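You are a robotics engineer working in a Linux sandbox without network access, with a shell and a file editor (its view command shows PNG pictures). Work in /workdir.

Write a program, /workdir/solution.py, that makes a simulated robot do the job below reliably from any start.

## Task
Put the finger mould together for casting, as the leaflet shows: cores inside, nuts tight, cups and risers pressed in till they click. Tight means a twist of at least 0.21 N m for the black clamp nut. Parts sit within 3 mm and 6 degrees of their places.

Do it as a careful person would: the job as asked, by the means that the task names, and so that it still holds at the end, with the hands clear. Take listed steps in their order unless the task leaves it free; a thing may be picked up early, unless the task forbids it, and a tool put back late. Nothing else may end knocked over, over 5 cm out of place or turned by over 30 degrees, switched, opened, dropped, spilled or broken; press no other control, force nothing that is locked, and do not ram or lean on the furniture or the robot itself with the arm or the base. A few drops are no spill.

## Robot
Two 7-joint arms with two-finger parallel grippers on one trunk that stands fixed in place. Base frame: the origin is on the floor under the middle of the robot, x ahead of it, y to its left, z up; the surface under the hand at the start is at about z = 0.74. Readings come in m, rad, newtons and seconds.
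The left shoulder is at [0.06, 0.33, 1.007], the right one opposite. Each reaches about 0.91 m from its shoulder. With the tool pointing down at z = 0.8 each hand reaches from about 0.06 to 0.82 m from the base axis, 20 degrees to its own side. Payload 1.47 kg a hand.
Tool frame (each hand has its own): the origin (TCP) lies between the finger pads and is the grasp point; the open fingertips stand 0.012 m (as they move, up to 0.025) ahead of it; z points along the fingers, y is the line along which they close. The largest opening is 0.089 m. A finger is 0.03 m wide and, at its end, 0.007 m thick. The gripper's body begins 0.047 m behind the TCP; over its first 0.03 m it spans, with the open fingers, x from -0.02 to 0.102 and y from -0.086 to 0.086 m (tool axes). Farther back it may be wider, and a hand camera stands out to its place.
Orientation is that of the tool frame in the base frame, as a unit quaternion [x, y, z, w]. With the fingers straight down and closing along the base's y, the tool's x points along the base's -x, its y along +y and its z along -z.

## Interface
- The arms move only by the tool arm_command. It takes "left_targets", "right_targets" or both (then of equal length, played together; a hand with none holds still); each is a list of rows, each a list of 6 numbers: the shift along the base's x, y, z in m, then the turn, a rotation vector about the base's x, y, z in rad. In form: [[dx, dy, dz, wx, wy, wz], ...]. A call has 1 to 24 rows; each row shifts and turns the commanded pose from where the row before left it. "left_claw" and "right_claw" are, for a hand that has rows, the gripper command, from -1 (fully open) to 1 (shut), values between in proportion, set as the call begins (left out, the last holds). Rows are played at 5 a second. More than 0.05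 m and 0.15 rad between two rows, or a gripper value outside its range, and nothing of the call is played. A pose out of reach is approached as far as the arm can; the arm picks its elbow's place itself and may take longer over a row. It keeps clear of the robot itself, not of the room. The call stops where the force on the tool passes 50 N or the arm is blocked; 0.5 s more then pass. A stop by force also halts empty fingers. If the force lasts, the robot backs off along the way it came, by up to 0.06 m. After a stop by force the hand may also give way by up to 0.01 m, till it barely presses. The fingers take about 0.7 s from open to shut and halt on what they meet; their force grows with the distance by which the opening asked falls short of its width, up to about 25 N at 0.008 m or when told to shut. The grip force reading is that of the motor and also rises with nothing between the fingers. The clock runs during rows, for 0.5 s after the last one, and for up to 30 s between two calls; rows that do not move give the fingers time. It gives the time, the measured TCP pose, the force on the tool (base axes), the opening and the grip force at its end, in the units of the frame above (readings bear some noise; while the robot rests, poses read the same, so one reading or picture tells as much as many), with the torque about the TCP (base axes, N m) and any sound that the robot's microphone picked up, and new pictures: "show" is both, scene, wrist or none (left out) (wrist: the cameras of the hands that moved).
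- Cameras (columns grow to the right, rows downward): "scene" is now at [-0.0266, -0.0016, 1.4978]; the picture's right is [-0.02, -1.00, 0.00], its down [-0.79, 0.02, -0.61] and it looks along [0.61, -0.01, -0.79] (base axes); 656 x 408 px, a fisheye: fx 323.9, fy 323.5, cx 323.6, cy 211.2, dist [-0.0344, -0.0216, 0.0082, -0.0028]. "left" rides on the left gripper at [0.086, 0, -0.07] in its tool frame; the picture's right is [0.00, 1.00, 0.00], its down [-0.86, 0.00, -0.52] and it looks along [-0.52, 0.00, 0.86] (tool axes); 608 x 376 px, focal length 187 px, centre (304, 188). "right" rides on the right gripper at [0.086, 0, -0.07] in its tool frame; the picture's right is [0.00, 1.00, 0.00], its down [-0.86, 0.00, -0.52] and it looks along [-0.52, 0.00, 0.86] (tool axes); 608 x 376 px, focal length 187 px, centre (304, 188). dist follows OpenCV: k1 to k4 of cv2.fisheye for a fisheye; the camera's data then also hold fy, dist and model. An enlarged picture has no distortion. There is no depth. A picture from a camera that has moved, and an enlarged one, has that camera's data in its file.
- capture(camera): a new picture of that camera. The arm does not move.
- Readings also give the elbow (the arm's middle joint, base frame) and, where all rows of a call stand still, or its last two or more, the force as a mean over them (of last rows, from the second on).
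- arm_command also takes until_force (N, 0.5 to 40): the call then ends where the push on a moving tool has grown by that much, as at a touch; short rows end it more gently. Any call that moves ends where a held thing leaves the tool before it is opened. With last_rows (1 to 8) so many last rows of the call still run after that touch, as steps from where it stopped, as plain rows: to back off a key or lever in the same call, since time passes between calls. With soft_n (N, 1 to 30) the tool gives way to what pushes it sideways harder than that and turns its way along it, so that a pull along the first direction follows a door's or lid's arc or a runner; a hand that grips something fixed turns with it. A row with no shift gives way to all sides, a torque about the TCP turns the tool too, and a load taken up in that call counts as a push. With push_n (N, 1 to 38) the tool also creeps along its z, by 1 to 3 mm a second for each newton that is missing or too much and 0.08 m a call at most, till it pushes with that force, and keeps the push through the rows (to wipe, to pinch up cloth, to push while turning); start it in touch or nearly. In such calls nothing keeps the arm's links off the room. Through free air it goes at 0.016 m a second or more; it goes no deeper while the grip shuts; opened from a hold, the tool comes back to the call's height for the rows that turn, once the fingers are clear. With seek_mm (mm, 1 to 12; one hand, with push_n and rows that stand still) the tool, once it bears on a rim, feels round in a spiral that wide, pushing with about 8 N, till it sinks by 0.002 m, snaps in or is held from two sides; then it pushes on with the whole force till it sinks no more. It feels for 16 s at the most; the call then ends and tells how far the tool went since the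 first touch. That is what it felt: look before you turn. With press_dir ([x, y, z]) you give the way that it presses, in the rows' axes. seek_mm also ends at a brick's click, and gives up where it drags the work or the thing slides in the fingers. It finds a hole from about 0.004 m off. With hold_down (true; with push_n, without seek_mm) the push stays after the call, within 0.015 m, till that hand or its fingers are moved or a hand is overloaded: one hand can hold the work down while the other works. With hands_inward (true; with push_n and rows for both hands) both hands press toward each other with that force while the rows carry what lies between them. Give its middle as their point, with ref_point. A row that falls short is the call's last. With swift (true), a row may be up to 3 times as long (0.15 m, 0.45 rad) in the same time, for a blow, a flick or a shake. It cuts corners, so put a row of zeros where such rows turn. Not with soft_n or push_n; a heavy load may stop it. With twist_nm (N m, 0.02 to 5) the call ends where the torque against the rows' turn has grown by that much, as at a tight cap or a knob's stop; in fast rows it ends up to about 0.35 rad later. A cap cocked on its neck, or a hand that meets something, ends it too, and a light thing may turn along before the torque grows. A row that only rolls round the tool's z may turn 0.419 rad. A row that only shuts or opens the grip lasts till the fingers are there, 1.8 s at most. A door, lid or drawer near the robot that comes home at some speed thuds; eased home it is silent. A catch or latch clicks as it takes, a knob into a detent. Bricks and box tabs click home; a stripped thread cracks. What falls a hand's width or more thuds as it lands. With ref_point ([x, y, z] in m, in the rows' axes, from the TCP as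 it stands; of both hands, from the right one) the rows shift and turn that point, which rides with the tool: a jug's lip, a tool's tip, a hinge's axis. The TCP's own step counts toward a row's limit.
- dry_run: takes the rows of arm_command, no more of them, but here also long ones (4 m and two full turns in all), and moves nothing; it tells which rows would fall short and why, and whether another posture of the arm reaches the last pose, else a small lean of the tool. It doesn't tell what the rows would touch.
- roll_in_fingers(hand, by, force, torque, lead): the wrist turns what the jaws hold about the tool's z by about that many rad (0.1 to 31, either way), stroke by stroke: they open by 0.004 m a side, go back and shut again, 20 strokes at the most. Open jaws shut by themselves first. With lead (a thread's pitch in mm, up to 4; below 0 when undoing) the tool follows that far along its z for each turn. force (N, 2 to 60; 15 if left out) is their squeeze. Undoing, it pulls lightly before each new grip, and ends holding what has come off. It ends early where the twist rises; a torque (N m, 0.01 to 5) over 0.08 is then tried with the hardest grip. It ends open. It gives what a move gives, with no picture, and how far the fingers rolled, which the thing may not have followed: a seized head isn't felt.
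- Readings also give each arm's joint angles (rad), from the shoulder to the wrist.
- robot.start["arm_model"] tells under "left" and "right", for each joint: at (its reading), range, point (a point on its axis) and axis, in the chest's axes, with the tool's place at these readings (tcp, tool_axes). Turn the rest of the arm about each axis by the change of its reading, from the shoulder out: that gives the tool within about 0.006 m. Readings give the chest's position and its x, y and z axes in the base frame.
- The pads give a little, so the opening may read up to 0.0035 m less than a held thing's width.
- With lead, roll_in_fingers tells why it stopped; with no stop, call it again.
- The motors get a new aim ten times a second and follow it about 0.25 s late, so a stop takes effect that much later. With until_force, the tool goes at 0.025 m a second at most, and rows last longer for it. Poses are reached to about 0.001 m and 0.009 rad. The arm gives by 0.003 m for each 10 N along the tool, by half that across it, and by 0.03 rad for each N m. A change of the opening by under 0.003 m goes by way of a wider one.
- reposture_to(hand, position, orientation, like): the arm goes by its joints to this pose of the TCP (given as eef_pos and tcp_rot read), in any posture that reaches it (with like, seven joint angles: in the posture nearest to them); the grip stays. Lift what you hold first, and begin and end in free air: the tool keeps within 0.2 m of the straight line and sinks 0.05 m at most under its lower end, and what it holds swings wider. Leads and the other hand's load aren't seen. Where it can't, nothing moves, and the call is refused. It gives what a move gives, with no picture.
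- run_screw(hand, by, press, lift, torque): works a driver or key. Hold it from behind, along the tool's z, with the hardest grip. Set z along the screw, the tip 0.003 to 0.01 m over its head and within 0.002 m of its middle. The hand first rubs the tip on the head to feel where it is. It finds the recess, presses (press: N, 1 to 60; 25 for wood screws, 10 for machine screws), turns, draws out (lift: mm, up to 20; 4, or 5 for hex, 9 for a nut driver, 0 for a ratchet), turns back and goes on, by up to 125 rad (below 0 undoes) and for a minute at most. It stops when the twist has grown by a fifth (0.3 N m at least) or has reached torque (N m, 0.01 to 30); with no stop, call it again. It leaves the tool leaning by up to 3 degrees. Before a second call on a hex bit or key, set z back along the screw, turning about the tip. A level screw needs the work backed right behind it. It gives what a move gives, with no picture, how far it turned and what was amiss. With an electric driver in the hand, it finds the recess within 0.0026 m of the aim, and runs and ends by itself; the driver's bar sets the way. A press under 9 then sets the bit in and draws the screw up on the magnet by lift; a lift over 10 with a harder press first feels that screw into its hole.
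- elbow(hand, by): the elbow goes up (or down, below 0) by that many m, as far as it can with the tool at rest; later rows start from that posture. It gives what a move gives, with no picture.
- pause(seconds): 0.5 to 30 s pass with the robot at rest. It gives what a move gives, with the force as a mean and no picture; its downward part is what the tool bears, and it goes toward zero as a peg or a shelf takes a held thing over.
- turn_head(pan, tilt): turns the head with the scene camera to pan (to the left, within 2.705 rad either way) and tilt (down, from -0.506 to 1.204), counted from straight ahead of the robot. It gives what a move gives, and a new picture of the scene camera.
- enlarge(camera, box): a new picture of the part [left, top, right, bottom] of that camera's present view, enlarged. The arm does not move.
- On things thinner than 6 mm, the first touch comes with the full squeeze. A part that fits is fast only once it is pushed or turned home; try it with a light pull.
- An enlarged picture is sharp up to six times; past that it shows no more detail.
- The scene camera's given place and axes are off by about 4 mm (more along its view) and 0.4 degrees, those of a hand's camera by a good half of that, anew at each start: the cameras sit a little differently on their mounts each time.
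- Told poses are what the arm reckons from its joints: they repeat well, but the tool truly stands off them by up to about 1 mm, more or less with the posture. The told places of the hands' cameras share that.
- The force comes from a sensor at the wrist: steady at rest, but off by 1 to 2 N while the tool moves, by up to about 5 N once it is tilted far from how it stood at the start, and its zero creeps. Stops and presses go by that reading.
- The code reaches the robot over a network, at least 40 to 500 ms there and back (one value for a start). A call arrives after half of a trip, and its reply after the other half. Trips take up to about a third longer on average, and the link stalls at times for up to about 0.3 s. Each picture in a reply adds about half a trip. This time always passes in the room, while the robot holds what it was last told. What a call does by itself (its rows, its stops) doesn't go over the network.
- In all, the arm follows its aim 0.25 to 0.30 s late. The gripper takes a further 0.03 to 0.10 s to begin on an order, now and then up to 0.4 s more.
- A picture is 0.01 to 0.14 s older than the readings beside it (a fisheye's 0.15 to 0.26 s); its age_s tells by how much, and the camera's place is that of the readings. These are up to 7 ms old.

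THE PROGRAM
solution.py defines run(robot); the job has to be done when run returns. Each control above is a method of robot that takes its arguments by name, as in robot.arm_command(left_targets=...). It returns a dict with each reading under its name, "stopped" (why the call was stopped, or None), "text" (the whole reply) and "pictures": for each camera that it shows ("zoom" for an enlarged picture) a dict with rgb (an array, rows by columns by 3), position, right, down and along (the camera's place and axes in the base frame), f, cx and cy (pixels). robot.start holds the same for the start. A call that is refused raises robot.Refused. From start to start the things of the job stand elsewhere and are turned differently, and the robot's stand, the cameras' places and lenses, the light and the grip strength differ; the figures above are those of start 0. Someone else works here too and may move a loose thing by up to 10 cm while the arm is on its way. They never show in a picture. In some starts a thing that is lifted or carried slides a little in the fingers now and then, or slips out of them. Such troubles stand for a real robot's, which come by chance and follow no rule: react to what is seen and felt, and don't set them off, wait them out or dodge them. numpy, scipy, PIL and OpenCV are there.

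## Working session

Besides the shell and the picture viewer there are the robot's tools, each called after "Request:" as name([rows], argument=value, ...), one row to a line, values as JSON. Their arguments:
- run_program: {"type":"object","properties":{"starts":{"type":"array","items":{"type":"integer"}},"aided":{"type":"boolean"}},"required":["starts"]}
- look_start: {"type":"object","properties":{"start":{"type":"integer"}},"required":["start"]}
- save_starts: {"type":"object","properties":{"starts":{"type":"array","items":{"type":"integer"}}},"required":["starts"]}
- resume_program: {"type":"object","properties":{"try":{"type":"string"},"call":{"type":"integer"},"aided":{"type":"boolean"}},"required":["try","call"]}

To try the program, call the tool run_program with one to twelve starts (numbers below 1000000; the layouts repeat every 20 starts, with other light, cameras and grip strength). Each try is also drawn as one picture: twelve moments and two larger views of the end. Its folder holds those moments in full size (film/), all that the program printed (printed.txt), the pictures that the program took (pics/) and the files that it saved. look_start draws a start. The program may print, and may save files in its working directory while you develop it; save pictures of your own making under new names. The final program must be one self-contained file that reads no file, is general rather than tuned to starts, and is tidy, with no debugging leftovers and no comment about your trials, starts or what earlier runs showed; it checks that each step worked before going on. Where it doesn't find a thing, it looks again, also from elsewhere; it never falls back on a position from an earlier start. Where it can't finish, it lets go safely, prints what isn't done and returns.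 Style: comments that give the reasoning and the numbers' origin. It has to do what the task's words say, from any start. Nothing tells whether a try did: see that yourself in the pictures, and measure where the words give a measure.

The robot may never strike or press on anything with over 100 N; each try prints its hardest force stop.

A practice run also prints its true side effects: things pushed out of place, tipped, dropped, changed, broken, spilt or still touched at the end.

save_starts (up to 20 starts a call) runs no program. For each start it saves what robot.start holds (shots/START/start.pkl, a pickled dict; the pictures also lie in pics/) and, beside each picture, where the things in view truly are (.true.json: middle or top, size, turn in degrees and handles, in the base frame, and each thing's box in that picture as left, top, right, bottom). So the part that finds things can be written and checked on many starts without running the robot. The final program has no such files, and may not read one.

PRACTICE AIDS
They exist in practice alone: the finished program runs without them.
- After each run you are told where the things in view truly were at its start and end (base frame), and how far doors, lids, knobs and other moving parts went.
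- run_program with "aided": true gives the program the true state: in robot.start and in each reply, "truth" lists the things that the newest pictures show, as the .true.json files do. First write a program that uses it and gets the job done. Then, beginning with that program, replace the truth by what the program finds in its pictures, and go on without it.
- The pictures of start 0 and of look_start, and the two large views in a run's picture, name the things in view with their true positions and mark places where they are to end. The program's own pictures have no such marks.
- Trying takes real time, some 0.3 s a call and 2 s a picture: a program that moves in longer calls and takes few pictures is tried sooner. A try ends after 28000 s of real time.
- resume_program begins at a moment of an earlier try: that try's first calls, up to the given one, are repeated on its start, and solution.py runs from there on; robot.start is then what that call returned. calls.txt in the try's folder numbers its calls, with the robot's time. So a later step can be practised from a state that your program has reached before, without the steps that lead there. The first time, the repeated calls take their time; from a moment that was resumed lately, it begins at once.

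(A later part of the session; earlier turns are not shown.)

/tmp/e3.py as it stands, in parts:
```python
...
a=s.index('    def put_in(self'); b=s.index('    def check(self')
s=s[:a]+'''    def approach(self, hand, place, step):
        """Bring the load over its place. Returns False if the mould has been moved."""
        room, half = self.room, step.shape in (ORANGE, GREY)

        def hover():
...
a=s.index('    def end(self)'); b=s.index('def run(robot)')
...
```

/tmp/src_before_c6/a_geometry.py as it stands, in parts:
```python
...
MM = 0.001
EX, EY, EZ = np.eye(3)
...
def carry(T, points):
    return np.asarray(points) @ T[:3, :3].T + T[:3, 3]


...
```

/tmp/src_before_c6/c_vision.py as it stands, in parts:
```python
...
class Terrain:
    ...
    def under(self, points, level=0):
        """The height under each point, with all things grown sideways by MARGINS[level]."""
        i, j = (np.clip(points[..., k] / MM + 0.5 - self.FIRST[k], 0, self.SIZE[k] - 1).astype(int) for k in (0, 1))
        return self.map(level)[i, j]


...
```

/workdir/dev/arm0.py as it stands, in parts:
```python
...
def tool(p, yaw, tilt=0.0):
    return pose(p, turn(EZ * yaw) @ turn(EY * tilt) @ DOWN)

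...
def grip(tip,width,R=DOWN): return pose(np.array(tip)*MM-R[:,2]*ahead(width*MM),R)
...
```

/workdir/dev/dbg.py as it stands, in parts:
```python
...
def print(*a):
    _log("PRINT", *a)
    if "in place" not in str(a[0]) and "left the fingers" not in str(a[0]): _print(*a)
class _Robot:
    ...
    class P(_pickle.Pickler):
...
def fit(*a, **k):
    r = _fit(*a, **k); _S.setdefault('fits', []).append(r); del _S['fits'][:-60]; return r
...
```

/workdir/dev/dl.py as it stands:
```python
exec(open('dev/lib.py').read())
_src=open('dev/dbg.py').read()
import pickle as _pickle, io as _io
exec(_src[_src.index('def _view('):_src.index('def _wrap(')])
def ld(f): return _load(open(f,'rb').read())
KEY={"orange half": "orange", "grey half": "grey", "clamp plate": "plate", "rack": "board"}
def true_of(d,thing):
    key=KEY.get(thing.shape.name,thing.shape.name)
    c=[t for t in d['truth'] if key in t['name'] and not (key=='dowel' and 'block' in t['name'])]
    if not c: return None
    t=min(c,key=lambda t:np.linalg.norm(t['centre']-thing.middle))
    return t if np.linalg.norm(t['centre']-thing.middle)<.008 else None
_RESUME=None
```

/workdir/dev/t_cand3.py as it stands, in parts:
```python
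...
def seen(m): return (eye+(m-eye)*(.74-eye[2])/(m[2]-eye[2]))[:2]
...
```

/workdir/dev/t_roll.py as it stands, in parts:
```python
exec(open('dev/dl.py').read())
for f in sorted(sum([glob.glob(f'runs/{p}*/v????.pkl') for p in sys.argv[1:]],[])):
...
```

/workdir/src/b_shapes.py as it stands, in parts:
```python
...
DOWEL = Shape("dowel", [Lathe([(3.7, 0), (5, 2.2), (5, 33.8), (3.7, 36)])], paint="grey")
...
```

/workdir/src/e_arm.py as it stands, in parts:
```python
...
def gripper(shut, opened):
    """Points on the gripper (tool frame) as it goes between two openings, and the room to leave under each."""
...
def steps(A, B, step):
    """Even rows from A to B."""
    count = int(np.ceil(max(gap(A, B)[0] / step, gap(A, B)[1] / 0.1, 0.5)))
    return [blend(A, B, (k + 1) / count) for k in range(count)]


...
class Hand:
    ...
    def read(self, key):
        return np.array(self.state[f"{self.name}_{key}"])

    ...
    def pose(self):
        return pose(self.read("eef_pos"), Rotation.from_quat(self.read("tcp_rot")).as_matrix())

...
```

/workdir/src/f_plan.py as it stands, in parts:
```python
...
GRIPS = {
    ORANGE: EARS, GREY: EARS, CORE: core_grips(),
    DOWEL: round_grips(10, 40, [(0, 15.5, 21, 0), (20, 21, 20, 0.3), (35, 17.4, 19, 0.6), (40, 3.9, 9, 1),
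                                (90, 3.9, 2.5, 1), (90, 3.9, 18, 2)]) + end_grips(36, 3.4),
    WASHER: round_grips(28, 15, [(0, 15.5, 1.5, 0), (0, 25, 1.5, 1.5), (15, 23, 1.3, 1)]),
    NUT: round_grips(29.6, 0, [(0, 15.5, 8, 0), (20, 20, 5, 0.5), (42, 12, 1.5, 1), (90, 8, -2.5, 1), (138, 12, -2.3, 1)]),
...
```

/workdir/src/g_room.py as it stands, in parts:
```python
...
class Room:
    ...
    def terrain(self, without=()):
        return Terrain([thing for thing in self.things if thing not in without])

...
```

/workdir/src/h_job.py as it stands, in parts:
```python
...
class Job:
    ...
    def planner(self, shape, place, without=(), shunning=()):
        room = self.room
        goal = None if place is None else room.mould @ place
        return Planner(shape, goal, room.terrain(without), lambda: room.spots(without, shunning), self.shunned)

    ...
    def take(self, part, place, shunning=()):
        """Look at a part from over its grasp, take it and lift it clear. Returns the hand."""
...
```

View /workdir/pics/a.png

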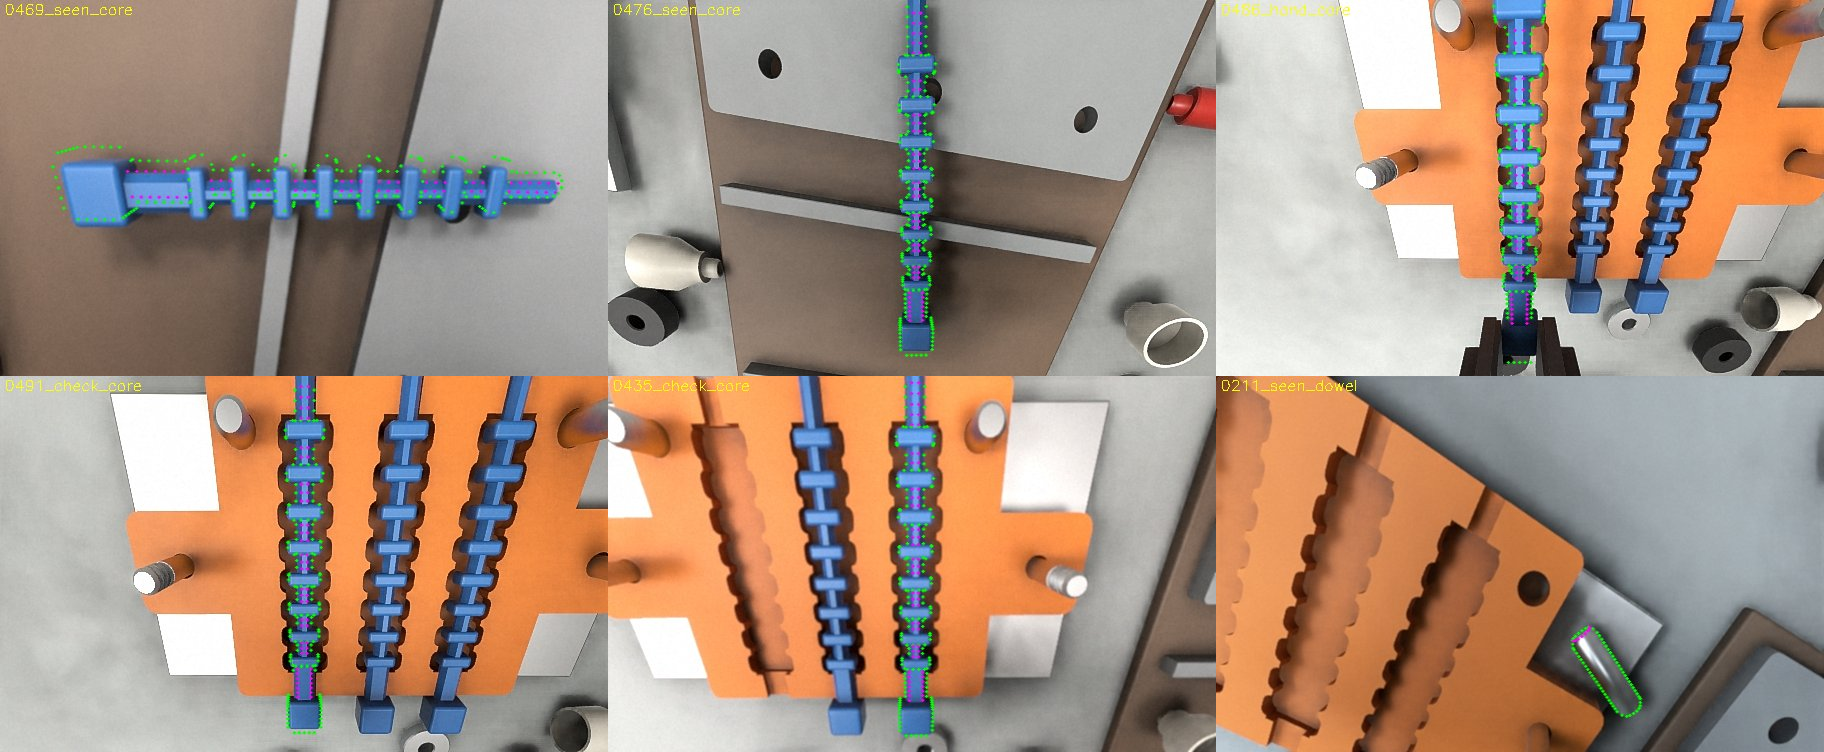

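```bash
cd /workdir; cat > dev/t_clr.py <<'E'
exec(open('dev/dl.py').read())
for run,s,v in (('024_start32','s0192','v0216'),('024_start44','s0181','v0186')):
    job,n=ld(f'runs/{run}/{s}.pkl'); room=job.room; fs=sorted(glob.glob(f'runs/{run}/{v[:-1]}?.pkl')); d=ld(fs[-1]); part=d['found']
    room.loose=[p for p in room.loose if p.shape is not DOWEL]; step=job.steps[1]
    m=job.planner(DOWEL,step.places[0]).take(part.pose); P,rm=gripper(m.grip.width,m.grip.width+.008); W=carry(m.tool,P)
    c=W[:,2]-room.terrain().under(W,2); k=np.argsort(c)
    print(fs[-1],part.pose[:3,3],m.hand,GRIPS[DOWEL].index(m.grip),m.tool[:3,3].round(4),m.tool[:3,2].round(2),m.tool[:3,0].round(2),m.cost); seen=[]
    for i in k:
        if all(np.linalg.norm(P[i]-q)>.03 for q in seen) and len(seen)<4: seen.append(P[i]); print('  ',(P[i]*1000).round(),(c[i]*1000).round(1),W[i].round(3))
E
python3 dev/t_clr.py; sed -n 82,86p runs/024_start44/log.txt | cut -c1-200; cat dev/t_roll.py | cut -c1-250
```

```text
runs/024_start32/v0216.pkl [0.596 0.057 0.745] left 7 [0.562 0.039 0.769] [ 0.68  0.36 -0.64] [0.58 0.29 0.77] 12.826666094246885
   [-16.  16.  25.] 0.8 [0.578 0.029 0.741]
   [-16. -16. -15.] 1.0 [0.536 0.044 0.767]
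   [-16. -16.  25.] 1.3 [0.563 0.058 0.741]
   [-56.  -9. -72.] 6.5 [0.477 0.005 0.773]
runs/024_start44/v0185.pkl [0.532 0.165 0.75 ] left 0 [0.532 0.167 0.796] [-0.01 -0.06 -1.  ] [ 0.5   0.87 -0.06] 0.4487980525250629
   [ 0. 12. 25.] 5.6 [0.543 0.16  0.772]
   [-16. -16.  25.] 6.0 [0.51  0.16  0.772]
   [ 16. -16.  25.] 30.2 [0.526 0.187 0.77 ]
   [-16.  -9.  -4.] 35.5 [0.517 0.158 0.801]
   448 c181  PRINT dowel is in place
   448 c181 ADVANCE dowel
   448 c181  TAKE dowel [523.  133.9 750.4] yaw -0.0 z [0.028, 0.051, 0.998]
   455 c185   seen dowel 0.82 [531.6 164.6 750.4] yaw 15.2 z [0.013, 0.057, 0.998] moved [ 8.36 30.73 -0.  ] true[-73.17 122.59  23.37]
   472 c194 PRINT dowel: the fingers didn't close on it
exec(open('dev/dl.py').read())
for f in sorted(sum([glob.glob(f'runs/{p}*/v????.pkl') for p in sys.argv[1:]],[])):
    d=ld(f)
    if d['found'].shape is not CORE or d['thing'].eye is None: continue
    view,others=d['view'],d['others']; t=true_of(d,d['found'])
    fits = [settle(Thing(CORE, R), [view], others, 2 * MM) for R in rolled(d['found'].pose)]
    heads = [fit(CORE_HEAD, found.pose, [view], 0.3 * MM, 0.01, 1.5 * MM, others=[found, *others]) for found in fits]
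    o=np.argsort([-a.score-b.score for a,b in zip(fits,heads)])
    print(f[5:],t and t['tilt'],' | '.join(f"{np.degrees(np.arccos(fits[k].pose[2,2])):3.0f}: {fits[k].score:.2f}+{heads[k].score:.2f}" for k in o))
```

```bash
cd /workdir; cat > dev/t_any3.py <<'E'
exec(open('dev/dl.py').read())
out=[]
for f in sorted(glob.glob('runs/02[34]*/v*a.pkl')):
    if 'start21' in f: continue
    d=ld(f); r=d['found']; t=true_of(d,r); V=d['views']; o=d['others']
    if r.shape is not DOWEL or (r.score<.45 and not t): continue
    sc=lambda T,v: fit(r.shape,T,[v],.0005,.01,1.5*MM,others=o).score
    raw=[sc(r.pose,v) for v in V]; sl=[max(sc(r.pose@pose(s*.024*EZ),v) for s in (1,-1)) for v in V]
    out.append(f"{'T' if t else '-'} {f[14:16]}.{f[-9:-5]} {r.score:.2f} {raw[0]:.2f},{raw[1]:.2f} {sl[0]:.2f},{sl[1]:.2f} z{r.pose[2,2]:.1f}")
print('\n'.join(' | '.join(sorted(out)[k:k+3]) for k in range(0,len(out),3)))
E
python3 dev/t_any3.py
```

```text
- 24.0110 0.47 0.47,0.48 0.43,0.41 z0.0 | - 24.0124 0.48 0.34,0.63 0.43,0.64 z0.0 | - 24.0136 0.64 0.48,0.86 0.15,0.69 z0.0
- 24.0164 0.57 0.44,0.71 0.37,0.77 z1.0 | - 24.0192 0.45 0.44,0.54 0.37,0.37 z-0.1 | - 24.0211 0.56 0.65,0.47 0.59,0.33 z-0.0
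- 24.0227 0.59 0.26,0.68 0.03,0.35 z0.1 | - 24.0244 0.57 0.37,0.77 0.42,0.73 z1.0 | - 24.0324 0.64 0.49,0.87 0.17,0.69 z-0.0
- 24.0332 0.45 0.36,0.56 0.23,0.58 z0.9 | - 24.0350 0.58 0.40,0.75 0.42,0.73 z1.0 | - 32.0238 0.66 0.78,0.94 0.40,0.71 z1.0
- 32.0246 0.70 0.54,0.99 0.34,0.31 z1.0 | - 32.0276 0.67 0.00,0.96 0.00,0.98 z-0.0 | - 43.0257 0.65 0.49,0.93 0.71,0.92 z0.2
- 43.0285 0.60 0.73,0.64 0.30,0.80 z1.0 | - 43.0293 0.66 0.71,0.79 0.37,0.69 z-0.0 | - 43.0307 0.51 0.53,0.74 0.69,0.48 z0.9
- 43.0311 0.45 0.48,0.57 0.20,0.77 z1.0 | - 44.0161 0.61 0.17,0.87 0.07,0.41 z1.0 | - 44.0214 0.58 0.58,0.99 0.52,0.69 z1.0
- 44.0225 0.65 0.90,0.68 0.27,0.67 z1.0 | - 44.0253 0.53 0.87,0.96 0.83,1.00 z0.0 | T 24.0103 0.93 0.92,0.94 0.33,0.58 z1.0
T 32.0103 0.70 0.93,0.76 0.32,0.41 z1.0 | T 32.0128 0.75 0.78,0.94 0.27,0.23 z-0.0 | T 32.0180 0.58 0.64,0.68 0.19,0.18 z0.0
T 32.0208 0.51 0.53,0.70 0.20,0.14 z0.3 | T 32.0212 0.56 0.63,0.66 0.19,0.15 z0.0 | T 35.0118 0.86 0.96,0.91 0.31,0.72 z1.0
T 35.0122 0.87 0.96,0.92 0.30,0.48 z1.0 | T 35.0175 0.67 0.68,1.00 0.19,0.61 z1.0 | T 37.0132 0.86 0.93,0.92 0.28,0.75 z1.0
T 37.0136 0.77 0.81,0.98 0.24,0.22 z0.0 | T 37.0175 0.84 0.96,0.90 0.24,0.23 z0.0 | T 37.0247 0.86 0.99,0.43 0.31,0.70 z1.0
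T 38.0116 0.72 0.87,0.77 0.30,0.57 z1.0 | T 38.0120 0.80 0.95,0.86 0.29,0.49 z1.0 | T 38.0154 0.71 0.78,0.78 0.47,0.38 z1.0
T 38.0207 0.85 0.92,1.00 0.29,0.53 z1.0 | T 43.0165 0.74 0.94,0.75 0.35,0.60 z1.0 | T 43.0169 0.74 0.78,0.93 0.37,0.59 z1.0
T 43.0211 0.67 0.64,0.89 0.32,0.32 z0.0 | T 43.0271 0.78 0.83,0.91 0.28,0.25 z0.0 | T 43.0325 0.86 0.90,0.95 0.22,0.29 z0.0
T 44.0113 0.89 0.95,0.97 0.32,0.59 z1.0 | T 44.0118 0.83 0.89,0.93 0.43,0.69 z1.0 | T 44.0155 0.47 0.49,0.67 0.34,0.17 z0.4
T 44.0259 0.49 0.50,0.74 0.26,0.25 z0.2 | T 44.0263 0.60 0.43,0.64 0.22,0.20 z0.0 | T 44.0293 0.70 0.82,0.69 0.38,0.40 z0.0
T 56.0115 0.81 0.94,0.83 0.27,0.61 z1.0 | T 56.0120 0.83 0.90,1.00 0.26,0.70 z1.0 | T 56.0176 0.84 0.94,0.91 0.23,0.38 z1.0
```

```bash
cd /workdir; wc -l src/*.py; ls; ls runs 2>/dev/null | tail -20
```

```text
    92 src/a_geometry.py
   257 src/b_shapes.py
   203 src/c_vision.py
   378 src/d_find.py
   321 src/e_arm.py
   185 src/f_plan.py
   448 src/g_room.py
   474 src/h_job.py
  2358 total
dev
pics
runs
shots
solution.py
src
start0
021_start26
021_start31
021_start33
021_start34
022_start22
022_start23
022_start36
022_start39
023_start21
023_start24
023_start29
023_start30
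024_start32
024_start35
024_start37
024_start38
024_start41
024_start43
024_start44
024_start56
```

```bash
cd /workdir; cat src/h_job.py
```

```text
# ---------------------------------------------------------------------------
# The job.
# ---------------------------------------------------------------------------

class Step:
    """A step of the leaflet: the parts' places in the mould's frame, and how far over its place a part first
    meets its hole or stud (all in mm)."""

    def __init__(self, shape, places, height, entry):
        self.shape, self.entry = shape, entry * MM
        self.places = [pose(np.array([x, y, height]) * MM) for x, y in places]


# Cores lie with 1.3 mm between their heads and the halves, so that the grey half can come down past the heads.
LEAFLET_STEPS = [(ORANGE, [(0, 0)], 10, 56), (DOWEL, DOWEL_HOLES, 10, 16), (CORE, [(x, -8.9) for x in LANES], 26, 5),
                 (GREY, [(0, 0)], 26, 40), (WASHER, STUDS, 42, 24), (NUT, STUDS, 51, 15),
                 (CUP, CUP_HOLES, 35.5, 6.5), (RISER, RISER_HOLES, 35, 7)]
# A nut slides down its stud until it is this far over its seat; the studs are M8, with a pitch of 1.25 mm.
THREAD_START, PITCH = 7.8 * MM, 1.25 * MM
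# The task asks for 0.21 N m; the rest allows for the error of the wrist's sensor. Weak fingers may only reach the less.
TIGHT, JUST_TIGHT = 0.3, 0.24
# The studs' threads are thinner than their shanks; a half can catch on the step, 16 mm under their tops.
THREAD_LENGTH = 16 * MM
# A part counts as home within this height of its place: half of what the task allows.
HOME = 1.5 * MM
MOST_MISHAPS = 10


def rests_on(upper, lower):
    """Whether a part of one thing lies over another, so that the other can't be lifted."""
    skin = upper.skin
    roof = Terrain([lower]).under(skin)
    over = roof > TABLE + MM
    return over.sum() > 2 and np.all(skin[over, 2] > roof[over] - 2.5 * MM)


class Job:
    def __init__(self, robot):
        self.room, self.troubles = Room(robot), (Mishap, robot.Refused)
        self.steps = [Step(*step) for step in LEAFLET_STEPS]
        # Tool poses that have gone wrong, with a cost for trying them again.
        self.shunned = []
        # After a mishap the table must be looked at anew, above all for the kind of part last handled.
        self.stale, self.handled = False, None

    @property
    def carrier(self):
        return next((hand for hand in self.room.hands.values() if hand.load), None)

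    def begin(self):
        for hand in self.room.hands.values():
            if not hand.calibrate():
                hand.park(self.room.terrain())
                hand.calibrate()
        self.room.survey()
        self.room.align()

    def do(self, step):
        """Fill the places of one step. After a mishap the table is looked at anew."""
        mishaps = 0
        while step.places:
            try:
                self.advance(step)
            except self.troubles as mishap:
                mishaps += 1
                print(f"{step.shape.name}: {mishap}")
                if isinstance(mishap, Drop):
                    self.room.last_known[mishap.shape] = mishap.point
                if mishaps > MOST_MISHAPS:
                    raise
                self.stale = True
        # A half that has fallen may have hidden or upset other parts.
        self.stale = mishaps > 0 and step.shape in (ORANGE, GREY)

    def advance(self, step):
        room = self.room
        if self.carrier:
            self.put_away(self.carrier)
        if self.stale or len(self.parts(step)) < len(step.places):
            room.survey()
            if self.stale and self.handled not in (None, step.shape):
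                room.hunt(self.handled)
            if self.stale or not self.parts(step):
                room.hunt(step.shape)
            self.stale = False
        for core in [part for part in room.loose if part.shape is CORE and part.eye is not None]:
            if not room.inspect(core) and step.shape is CORE:
                raise Mishap("a core isn't where it seemed to be")
        if not self.parts(step):
            raise Mishap("none is to be seen")
        part, place = self.choose(step)
        if place is None:
            self.move_aside(part)
        else:
            self.bring(part, step, place)
            room.add(step.shape, place)
            step.places[:] = [other for other in step.places if other is not place]
            print(f"{step.shape.name} is in place")

    def parts(self, step):
        return [part for part in self.room.loose if part.shape is step.shape]

    def planner(self, shape, place, without=(), shunning=()):
        room = self.room
        goal = None if place is None else room.mould @ place
        return Planner(shape, goal, room.terrain(without), lambda: room.spots(without, shunning), self.shunned)

    def shut_in(self, part):
        """Whether the mould, as it grows until this part's turn, will leave the hand no good room to take it."""
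        room = self.room
        if np.min(GREY.distance(carry(inverse(room.mould), part.skin))) > 0.06:
            return False
        earlier = takewhile(lambda step: step.shape is not part.shape, self.steps)
        coming = [Thing(step.shape, room.mould @ place) for step in earlier for place in step.places]
        now, then = (Planner(part.shape, None, Terrain(room.fixtures + room.assembly + more), None, ()).grasps(part.pose)[0].min()
                     for more in ([], coming))
        return then > max(CROWDING[0], now + CROWDING[1])

    def burdens(self, part, place=None):
        """The loose parts that lie on this one, or where it is to go."""
        fitted = np.empty((0, 3)) if place is None else Thing(part.shape, self.room.mould @ place).skin
        return [other for other in self.room.loose if other is not part
                and (rests_on(other, part) or np.any(Terrain([other]).under(fitted, 2) > fitted[:, 2] - MM))]

    def crowders(self, part, place=None):
        """The loose parts that are in the way of what a hand would do if none of them were there."""
        planner = self.planner(part.shape, place, self.room.loose)
        take = planner.take(part.pose)
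        moves = (take, planner.put(take.hand, take.grip)) if np.isfinite(take.cost) else ()
        return [other for move in moves for other in self.room.loose if other is not part
                and crowding(move.tool[None], move.grip, SLACK_TO_TAKE, Terrain([other]))[0] > CROWDING[1]]

    def movable(self, parts, depth=2):
        """One of these parts that can be moved; failing that, one that is in their way; or None."""
        for part in parts:
            if not self.burdens(part) and np.isfinite(self.planner(part.shape, None, [part]).take(part.pose).cost):
                return part
        hindering = [other for part in parts for other in self.burdens(part) + self.crowders(part)] if depth else []
        return self.movable(hindering, depth - 1) if hindering else None

    def choose(self, step):
        """The next part and its place; or, with no place, a part that is in the way."""
        parts, places = self.parts(step), step.places
        costs = np.array([[self.planner(step.shape, place, [part]).take(part.pose).cost + 50 * bool(self.burdens(part, place))
                           for place in places] for part in parts])
        count = min(costs.shape)
        pairings = [list(zip(rows, columns)) for rows in permutations(range(len(parts)), count)
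                    for columns in permutations(range(len(places)), count)]
        pairs = min(pairings, key=lambda pairs: sum(min(costs[pair], 1e3) for pair in pairs))
        # Of the best pairing, a lying part goes first, while the mould still has room for a leaning hand.
        i, k = min(pairs, key=lambda pair: costs[pair] - 15 * (step.shape is not CORE and parts[pair[0]].pose[2, 2] < 0.7))
        hindering = self.burdens(parts[i], places[k]) + list(filter(self.shut_in, self.room.loose))
        if np.isinf(costs[i, k]):
            hindering += [other for part in parts for other in self.crowders(part, places[k])]
        other = self.movable(hindering)
        if other:
            return other, None
        if np.isinf(costs[i, k]):
            self.shunned.clear()
            for part in parts:
                self.room.doubt(part)
            raise Mishap("no hand can get at it")
        return parts[i], places[k]

    def move_aside(self, part):
        print(f"moving a {part.shape.name} out of the way")
        shunning = [(part.middle, 0.1), (self.room.mould[:3, 3], 0.16 + part.shape.radius)]
        hand = self.take(part, None, shunning)
        self.set_down(hand, self.planner(part.shape, None, (), shunning).put(hand.name, hand.load.grip))

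    def put_away(self, hand):
        hand.lift(0.03)
        self.set_down(hand, self.planner(hand.load.shape, None).put(hand.name, hand.load.grip))

    def bring(self, part, step, place):
        """Take a part to its place, over as many changes of grip as that needs."""
        half, off = part.shape in (ORANGE, GREY), np.linalg.norm((part.pose - self.room.mould @ place)[:2, 3])
        if half and off < 4 * MM and self.press_home(place):
            # It has fallen onto the studs.
            self.room.loose.remove(part)
            return
        if half and off > 0.12:
            # A half hides what is under it, so the mould is looked at beforehand, by the hand that will bring it.
            planner = self.planner(part.shape, place, [part])
            move = planner.take(part.pose)
            move = planner.put(move.hand, move.grip)
            if move.final:
                # From 0.06 m further along the mould and 0.15 m up, both its ends are in the picture.
                hand, terrain = self.room.use(move.hand), self.room.terrain()
                hand.travel(hand.above(move.tool @ pose(0.06 * EX), 0.15, terrain), terrain, OPEN)
                self.room.sight_mould(hand)
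        for _ in range(6):
            hand = self.take(part, place)
            for _ in range(3):
                move = self.planner(part.shape, place).put(hand.name, hand.load.grip)
                if not move.final:
                    part = self.set_down(hand, move)
                    break
                if self.put_in(hand, move, step):
                    return
            else:
                raise Mishap("the mould wasn't found")
        raise Mishap("no good grip was found")

    def reachable(self, hand, move, onward=None):
        """Ask the arm itself; what it can't do is left out of later plans."""
        stops = [shifted(move.tool, 0.05 * EZ), move.tool]
        for last in (move, onward) if onward else (move,):
            stops += [] if last is move else [stops[0], shifted(last.tool, 0.05 * EZ), last.tool]
            if not hand.reaches(stops):
                hand.raise_elbow(0.01)
                if not hand.reaches(stops):
                    self.shunned.append((hand.name, last.tool, np.inf))
                    return False
        return True

    def take(self, part, place, shunning=()):
        """Look at a part from over its grasp, take it and lift it clear. Returns the hand."""
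        room, shape, looked = self.room, part.shape, None
        self.handled, room.last_known[shape] = shape, part.middle
        unsure, inspected = shape is CORE and part.eye is not None, False
        for _ in range(12):
            if unsure:
                part, unsure, inspected = room.inspect(part), False, True
                if part is None:
                    raise Mishap("it isn't where it seemed to be")
            planner = self.planner(shape, place, [part], shunning)
            move = planner.take(part.pose, looked)
            if np.isinf(move.cost):
                raise Mishap("no hand can get at it")
            hand = room.use(move.hand)
            if not self.reachable(hand, move, planner.put(move.hand, move.grip)):
                continue
            if looked == hand.name:
                break
            hand.travel(hand.above(move.tool, 0.05, room.terrain()), room.terrain(), OPEN)
            seen = room.sight(hand, part)
            if seen.score > (SEEN if inspected or shape.radius > 0.05 else SURE):
                part, looked = room.confirm(part, seen), hand.name
            elif inspected:
                self.shunned.append((hand.name, move.tool, 3))
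                raise Mishap("it can't be seen from over its grasp")
            else:
                unsure = True
        else:
            raise Mishap("no grasp is in reach")
        terrain, grip = room.terrain(), move.grip
        opening = grip.width + 2 * SLACK_TO_TAKE
        hand.travel(shifted(move.tool, (hand.aim[2, 3] - move.tool[2, 3]) * EZ), terrain, opening)
        hand.go(shifted(move.tool, 0.022 * EZ))
        unloaded = hand.read("contact_force")[2]
        hand.play(steps(hand.aim, move.tool, 4 * MM), until_force=TOUCH)
        if hand.pose[2, 3] < move.tool[2, 3] + 2 * MM:
            hand.claw(0)
        if not -4 * MM < hand.opening - grip.width < 3.2 * MM:
            self.shunned.append((hand.name, move.tool, 3))
            self.let_go(hand, opening)
            room.doubt(part)
            raise Mishap("the fingers didn't close on it")
        # The pads centre the part and square it up; it keeps its place along and across them.
        off = inverse(move.tool) @ hand.pose
        hand.load = Load(shape, grip, grip.G @ pose(off[:3, 3] * [1, 0, 1], turn(rotvec(off[:3, :3]) * EY)))
        room.loose.remove(part)
        room.vacated.append(part)
        hand.lift(max(0.02, hand.lack(hand.aim[None], room.terrain(), 15 * MM)[0]))
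        # No part weighs over 1.9 N. With twice that, something else has come up with it.
        if unloaded - hand.read("contact_force")[2] > 3.8:
            self.shunned.append((hand.name, move.tool, 10))
            hand.play(steps(hand.aim, move.tool, 4 * MM))
            room.loose.append(room.doubt(part))
            self.let_go(hand, opening)
            raise Mishap("it is caught in something")
        return hand

    def let_go(self, hand, opening):
        hand.load = None
        hand.claw(opening)
        hand.lift(max(0.05, hand.lack(hand.aim[None], self.room.terrain(), 10 * MM)[0]))

    def find_in_hand(self, hand):
        """Measure how the part sits between the pads. One camera tells its distance badly, so it is
        taken to be where it was gripped, unless it fits the picture clearly better as having slid."""
        load = hand.load
        view = hand.look(Thing(load.shape, hand.pose @ inverse(load.G)).corners)
        T, axes, pads = view.tool @ inverse(load.G), view.tool[:3, :3], carry(load.G, 0.018 * EZ)
        found = fit(load.shape, T, [view], (1 * MM, 0.4 * MM, 0.4 * MM), (0.01, 0.02, 0.01), 2 * MM, axes, pads)
        if found.score < 0.85:
            starts = [shifted(turned(T, axes[:, 1] * pitch, carry(T, pads)), -drop * EZ)
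                      for pitch in (0, 0.06, -0.06, 0.14, -0.14) for drop in (0, 3 * MM, 6 * MM)]
            slipped = best([fit(load.shape, start, [view], (3 * MM, 0.4 * MM, 2 * MM), (0.01, 0.08, 0.01), 3 * MM, axes, pads)
                            for start in starts])
            found = slipped if slipped.score > found.score + 0.06 else found
        if found.score > 0.4:
            load.G = inverse(found.pose) @ view.tool

    def lower(self, hand, T, entry, beyond=1.5 * MM):
        """Feel down to the tool pose T, most slowly where the part enters. Returns how far short it ends."""
        start, mouth, inside, end = (shifted(T, height * EZ) for height in (entry + 8 * MM, entry + 2 * MM, max(entry - 3 * MM, 0), -beyond))
        hand.go(start)
        hand.play(steps(start, mouth, 2 * MM) + steps(mouth, inside, MM) + steps(inside, end, 3 * MM if entry > 0.01 else MM), until_force=TOUCH)
        return hand.pose[2, 3] - T[2, 3]

    def set_down(self, hand, move):
        """Leave the load on a free place. Returns it as a thing."""
        room, load = self.room, hand.load
        if np.isinf(move.cost) or not self.reachable(hand, move):
            raise Mishap("no free place to set it down is in reach")
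        hand.travel(hand.above(move.tool, 0.02, room.terrain()), room.terrain())
        self.find_in_hand(hand)
        if self.lower(hand, move.T @ load.G, 0, 3 * MM) > 5 * MM:
            self.shunned.append((hand.name, move.tool, np.inf))
            raise Mishap("something stands where it was to be set down")
        T = levelled(load.shape, move.T)
        part = Thing(load.shape, shifted(T, (bottom(load.shape, move.T) - bottom(load.shape, T)) * EZ))
        # A core tips off its head or rolls as it is let go, so how it lies has to be seen anew.
        room.loose.append(room.doubt(part) if load.shape is CORE else part)
        self.let_go(hand, load.grip.width + 2 * SLACK_TO_LEAVE)
        return part

    def approach(self, hand, place, step):
        """Bring the load over its place. Returns False if the mould has been moved."""
        room, half = self.room, step.shape in (ORANGE, GREY)

        def hover():
            return hand.above(room.mould @ place @ hand.load.grip.G, step.entry + 0.012, room.terrain())

        # A half hides what is under it, so it first stops beside the mould.
        stops = [hand.above(shifted(hover(), side * room.mould[:3, 1]), 0, room.terrain()) for side in ((0.16, -0.16) if half else (0,))]
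        hand.travel(min(stops, key=lambda T: Posture(hand.shoulder, hand.drawn_in(T)).strain + 30 * T[2, 3] + 3 * T[0, 3]), room.terrain())
        if not room.sight_mould(hand, rough=half):
            return False
        if half:
            hand.travel(hover(), room.terrain())
        return True

    def put_in(self, hand, move, step):
        """Fit the load into the mould. Returns False, with the part still held, if the mould has been moved."""
        room, load, shape = self.room, hand.load, step.shape
        place = inverse(room.mould) @ move.T
        for attempt in range(4):
            if not self.approach(hand, place, step):
                return False
            self.find_in_hand(hand)
            T, hover, hand.sounds = room.mould @ place @ load.G, hand.aim, ""
            touch = self.lower(hand, T, step.entry, 0.5 * MM if shape is CORE else 1.5 * MM)
            if self.seat(hand, T, step, attempt):
                self.let_go(hand, load.grip.width + 2 * SLACK_TO_LEAVE)
                if shape is not NUT:
                    self.check(hand, shape, place)
                return True
            print(f"the {shape.name} stopped {(hand.pose[2, 3] - T[2, 3]) / MM:.1f} mm short of home")
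            # Where a peg met the top of the mould tells how far down it sits in the fingers.
            if shape in (DOWEL, CUP, RISER) and abs(touch - step.entry) < 5 * MM:
                load.G = shifted(load.G, (touch - step.entry) * EZ)
            hand.lift(max(hover[2, 3] - hand.aim[2, 3], 5 * MM))
        self.shunned.append((hand.name, move.tool, 3))
        raise Mishap("it wouldn't go in")

    def seat(self, hand, T, step, attempt):
        """Bring a lowered part toward the tool pose T. Returns whether it may be let go, and is fast if it must be."""
        shape, half = step.shape, step.shape in (ORANGE, GREY)
        # Once a half is past the studs' step, more pushing at one ear would only wedge it. A washer that is
        # on its stud slides down best when it is let go.
        allowed = step.entry - THREAD_LENGTH - 3 * MM if half else {
            WASHER: step.entry - 7 * MM, NUT: THREAD_START + 2.5 * MM, CUP: 3.5 * MM, RISER: 3.5 * MM}.get(shape, HOME)

        def entered():
            return hand.pose[2, 3] - T[2, 3] < allowed or "snap" in hand.sounds

        # A part that has caught on a rim is felt into its hole. A core has none, and would only be dragged.
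        for _ in range(0 if shape is CORE else 2 if half or attempt else 1):
            if not entered():
                hand.seek(6, 3 + attempt // 2)
        return entered() and (self.tighten(hand) if shape is NUT else self.press(hand) if shape in (CUP, RISER) else True)

    def press_home(self, place):
        """Work a half down that hangs askew on the studs. It wedges at a slant of 0.075 rad (1.2 mm of play over
        16 mm), and only a push on its higher end frees it. So the shut fingers feel how high the ends stand,
        then press them by turns, each to 4 mm under the other. Returns whether both have come home."""
        room, heights = self.room, np.full(2, np.inf)
        tips = carry(room.mould @ place, np.array([(55, 20, 16), (-55, 20, 16)]) * MM)
        for count in range(12):
            end, feeling = heights.argmax(), count < 2
            hand = room.vantage(tips[end], 0.09, room.mould[:3, 1], (0,))
            home = pose(tips[end] + ahead(0) * EZ, hand.aim[:3, :3])
            hand.go(shifted(home, min(0.065, heights[end] + 0.012) * EZ), 0)
            goal = -MM if feeling else heights[1 - end] - 4 * MM
            hand.play(steps(hand.aim, shifted(home, goal * EZ), 3 * MM), until_force=TOUCH if feeling else 12)
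            if not feeling and hand.pose[2, 3] - home[2, 3] > max(goal + 4 * MM, HOME):
                hand.seek(8, 3)
            heights[end] = hand.pose[2, 3] - home[2, 3]
            hand.go(shifted(home, 0.065 * EZ))
            if heights.max() < HOME:
                return True
        return False

    def press(self, hand):
        """Press a cup or a riser in until it clicks."""
        for force in (12, 22):
            hand.play(steps(hand.aim, shifted(hand.aim, -(3 + 0.3 * force) * MM * EZ), MM), until_force=force)
            if "snap" in hand.sounds:
                return True
        return False

    def tighten(self, hand):
        """Spin a nut down until the twist at the wrist shows it tight. One that binds before it has run
        two thirds of its thread sits askew; it is spun off again. Returns whether it is tight on its seat."""
        load, hand.load, rolled = hand.load, None, 0
        for torque in [TIGHT] * 5 + [JUST_TIGHT] * 2:
            reply = hand.roll(31, torque=torque, lead=PITCH / MM)
            rolled += reply["fingers rolled"]
            if "torque asked for" in (reply["stopped"] or ""):
                break
        else:
            self.let_go(hand, 0.04)
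            raise Mishap("the nut didn't come tight")
        if rolled / (2 * np.pi) * PITCH > THREAD_START * 2 / 3:
            return True
        for _ in range(3):
            hand.roll(-31, torque=2 * TIGHT, lead=-PITCH / MM)
            if hand.opening < load.grip.width + 3 * MM:
                hand.load = load
                return False
        self.let_go(hand, 0.04)
        raise Mishap("the nut is stuck on its stud")

    def check(self, hand, shape, place):
        """See that a part has stayed in its place; if it hasn't, it counts as loose again."""
        room = self.room
        meant = Thing(shape, room.mould @ place)
        view = hand.look(meant.corners)
        loose = 2 * MM if shape is CORE else (0.7 * MM, 0.7 * MM, 3 * MM)
        starts = [shifted(meant.pose, rise * EZ) for rise in (0, 3 * MM)]
        found = best([fit(shape, T, [view], loose, (0.04, 0.04, 0.1), 2 * MM, others=room.assembly) for T in starts])
        # One camera tells distance badly, so a part counts as raised or askew only if that fits clearly better.
        home = fit(shape, meant.pose, [view], (MM, MM, 0.3 * MM), (0.01, 0.01, 0.1), 2 * MM, others=room.assembly)
        found = found if found.score > home.score + 0.07 else home
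        off, angle = np.linalg.norm(found.middle - meant.middle), np.linalg.norm(between(found.pose[:3, 2], EZ))
        if shape in (ORANGE, GREY):
            # A picture can't tell the last 2 mm, and a wedged half stays so; the fingers can.
            if self.press_home(place):
                return
        elif found.score > SEEN and off < 2.6 * MM and angle < 0.07:
            return
        room.loose.append(room.doubt(found))
        raise Mishap("it doesn't lie in its place")

    def end(self):
        """Set down what is still held, and take the hands away."""
        try:
            if self.carrier:
                self.put_away(self.carrier)
        except self.troubles as trouble:
            print(f"a part couldn't be set down: {trouble}")
        for hand in self.room.hands.values():
            try:
                hand.park(self.room.terrain())
            except self.troubles as trouble:
                print(f"the {hand.name} hand couldn't be taken away: {trouble}")


def run(robot):
    job = Job(robot)
    try:
        job.begin()
        for step in job.steps:
            job.do(step)
    except job.troubles as trouble:
        print(f"giving up: {trouble}")
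    job.end()
    left = [f"{len(step.places)} x {step.shape.name}" for step in job.steps if step.places]
    print("not done: " + ", ".join(left) if left else "the mould is together")
```

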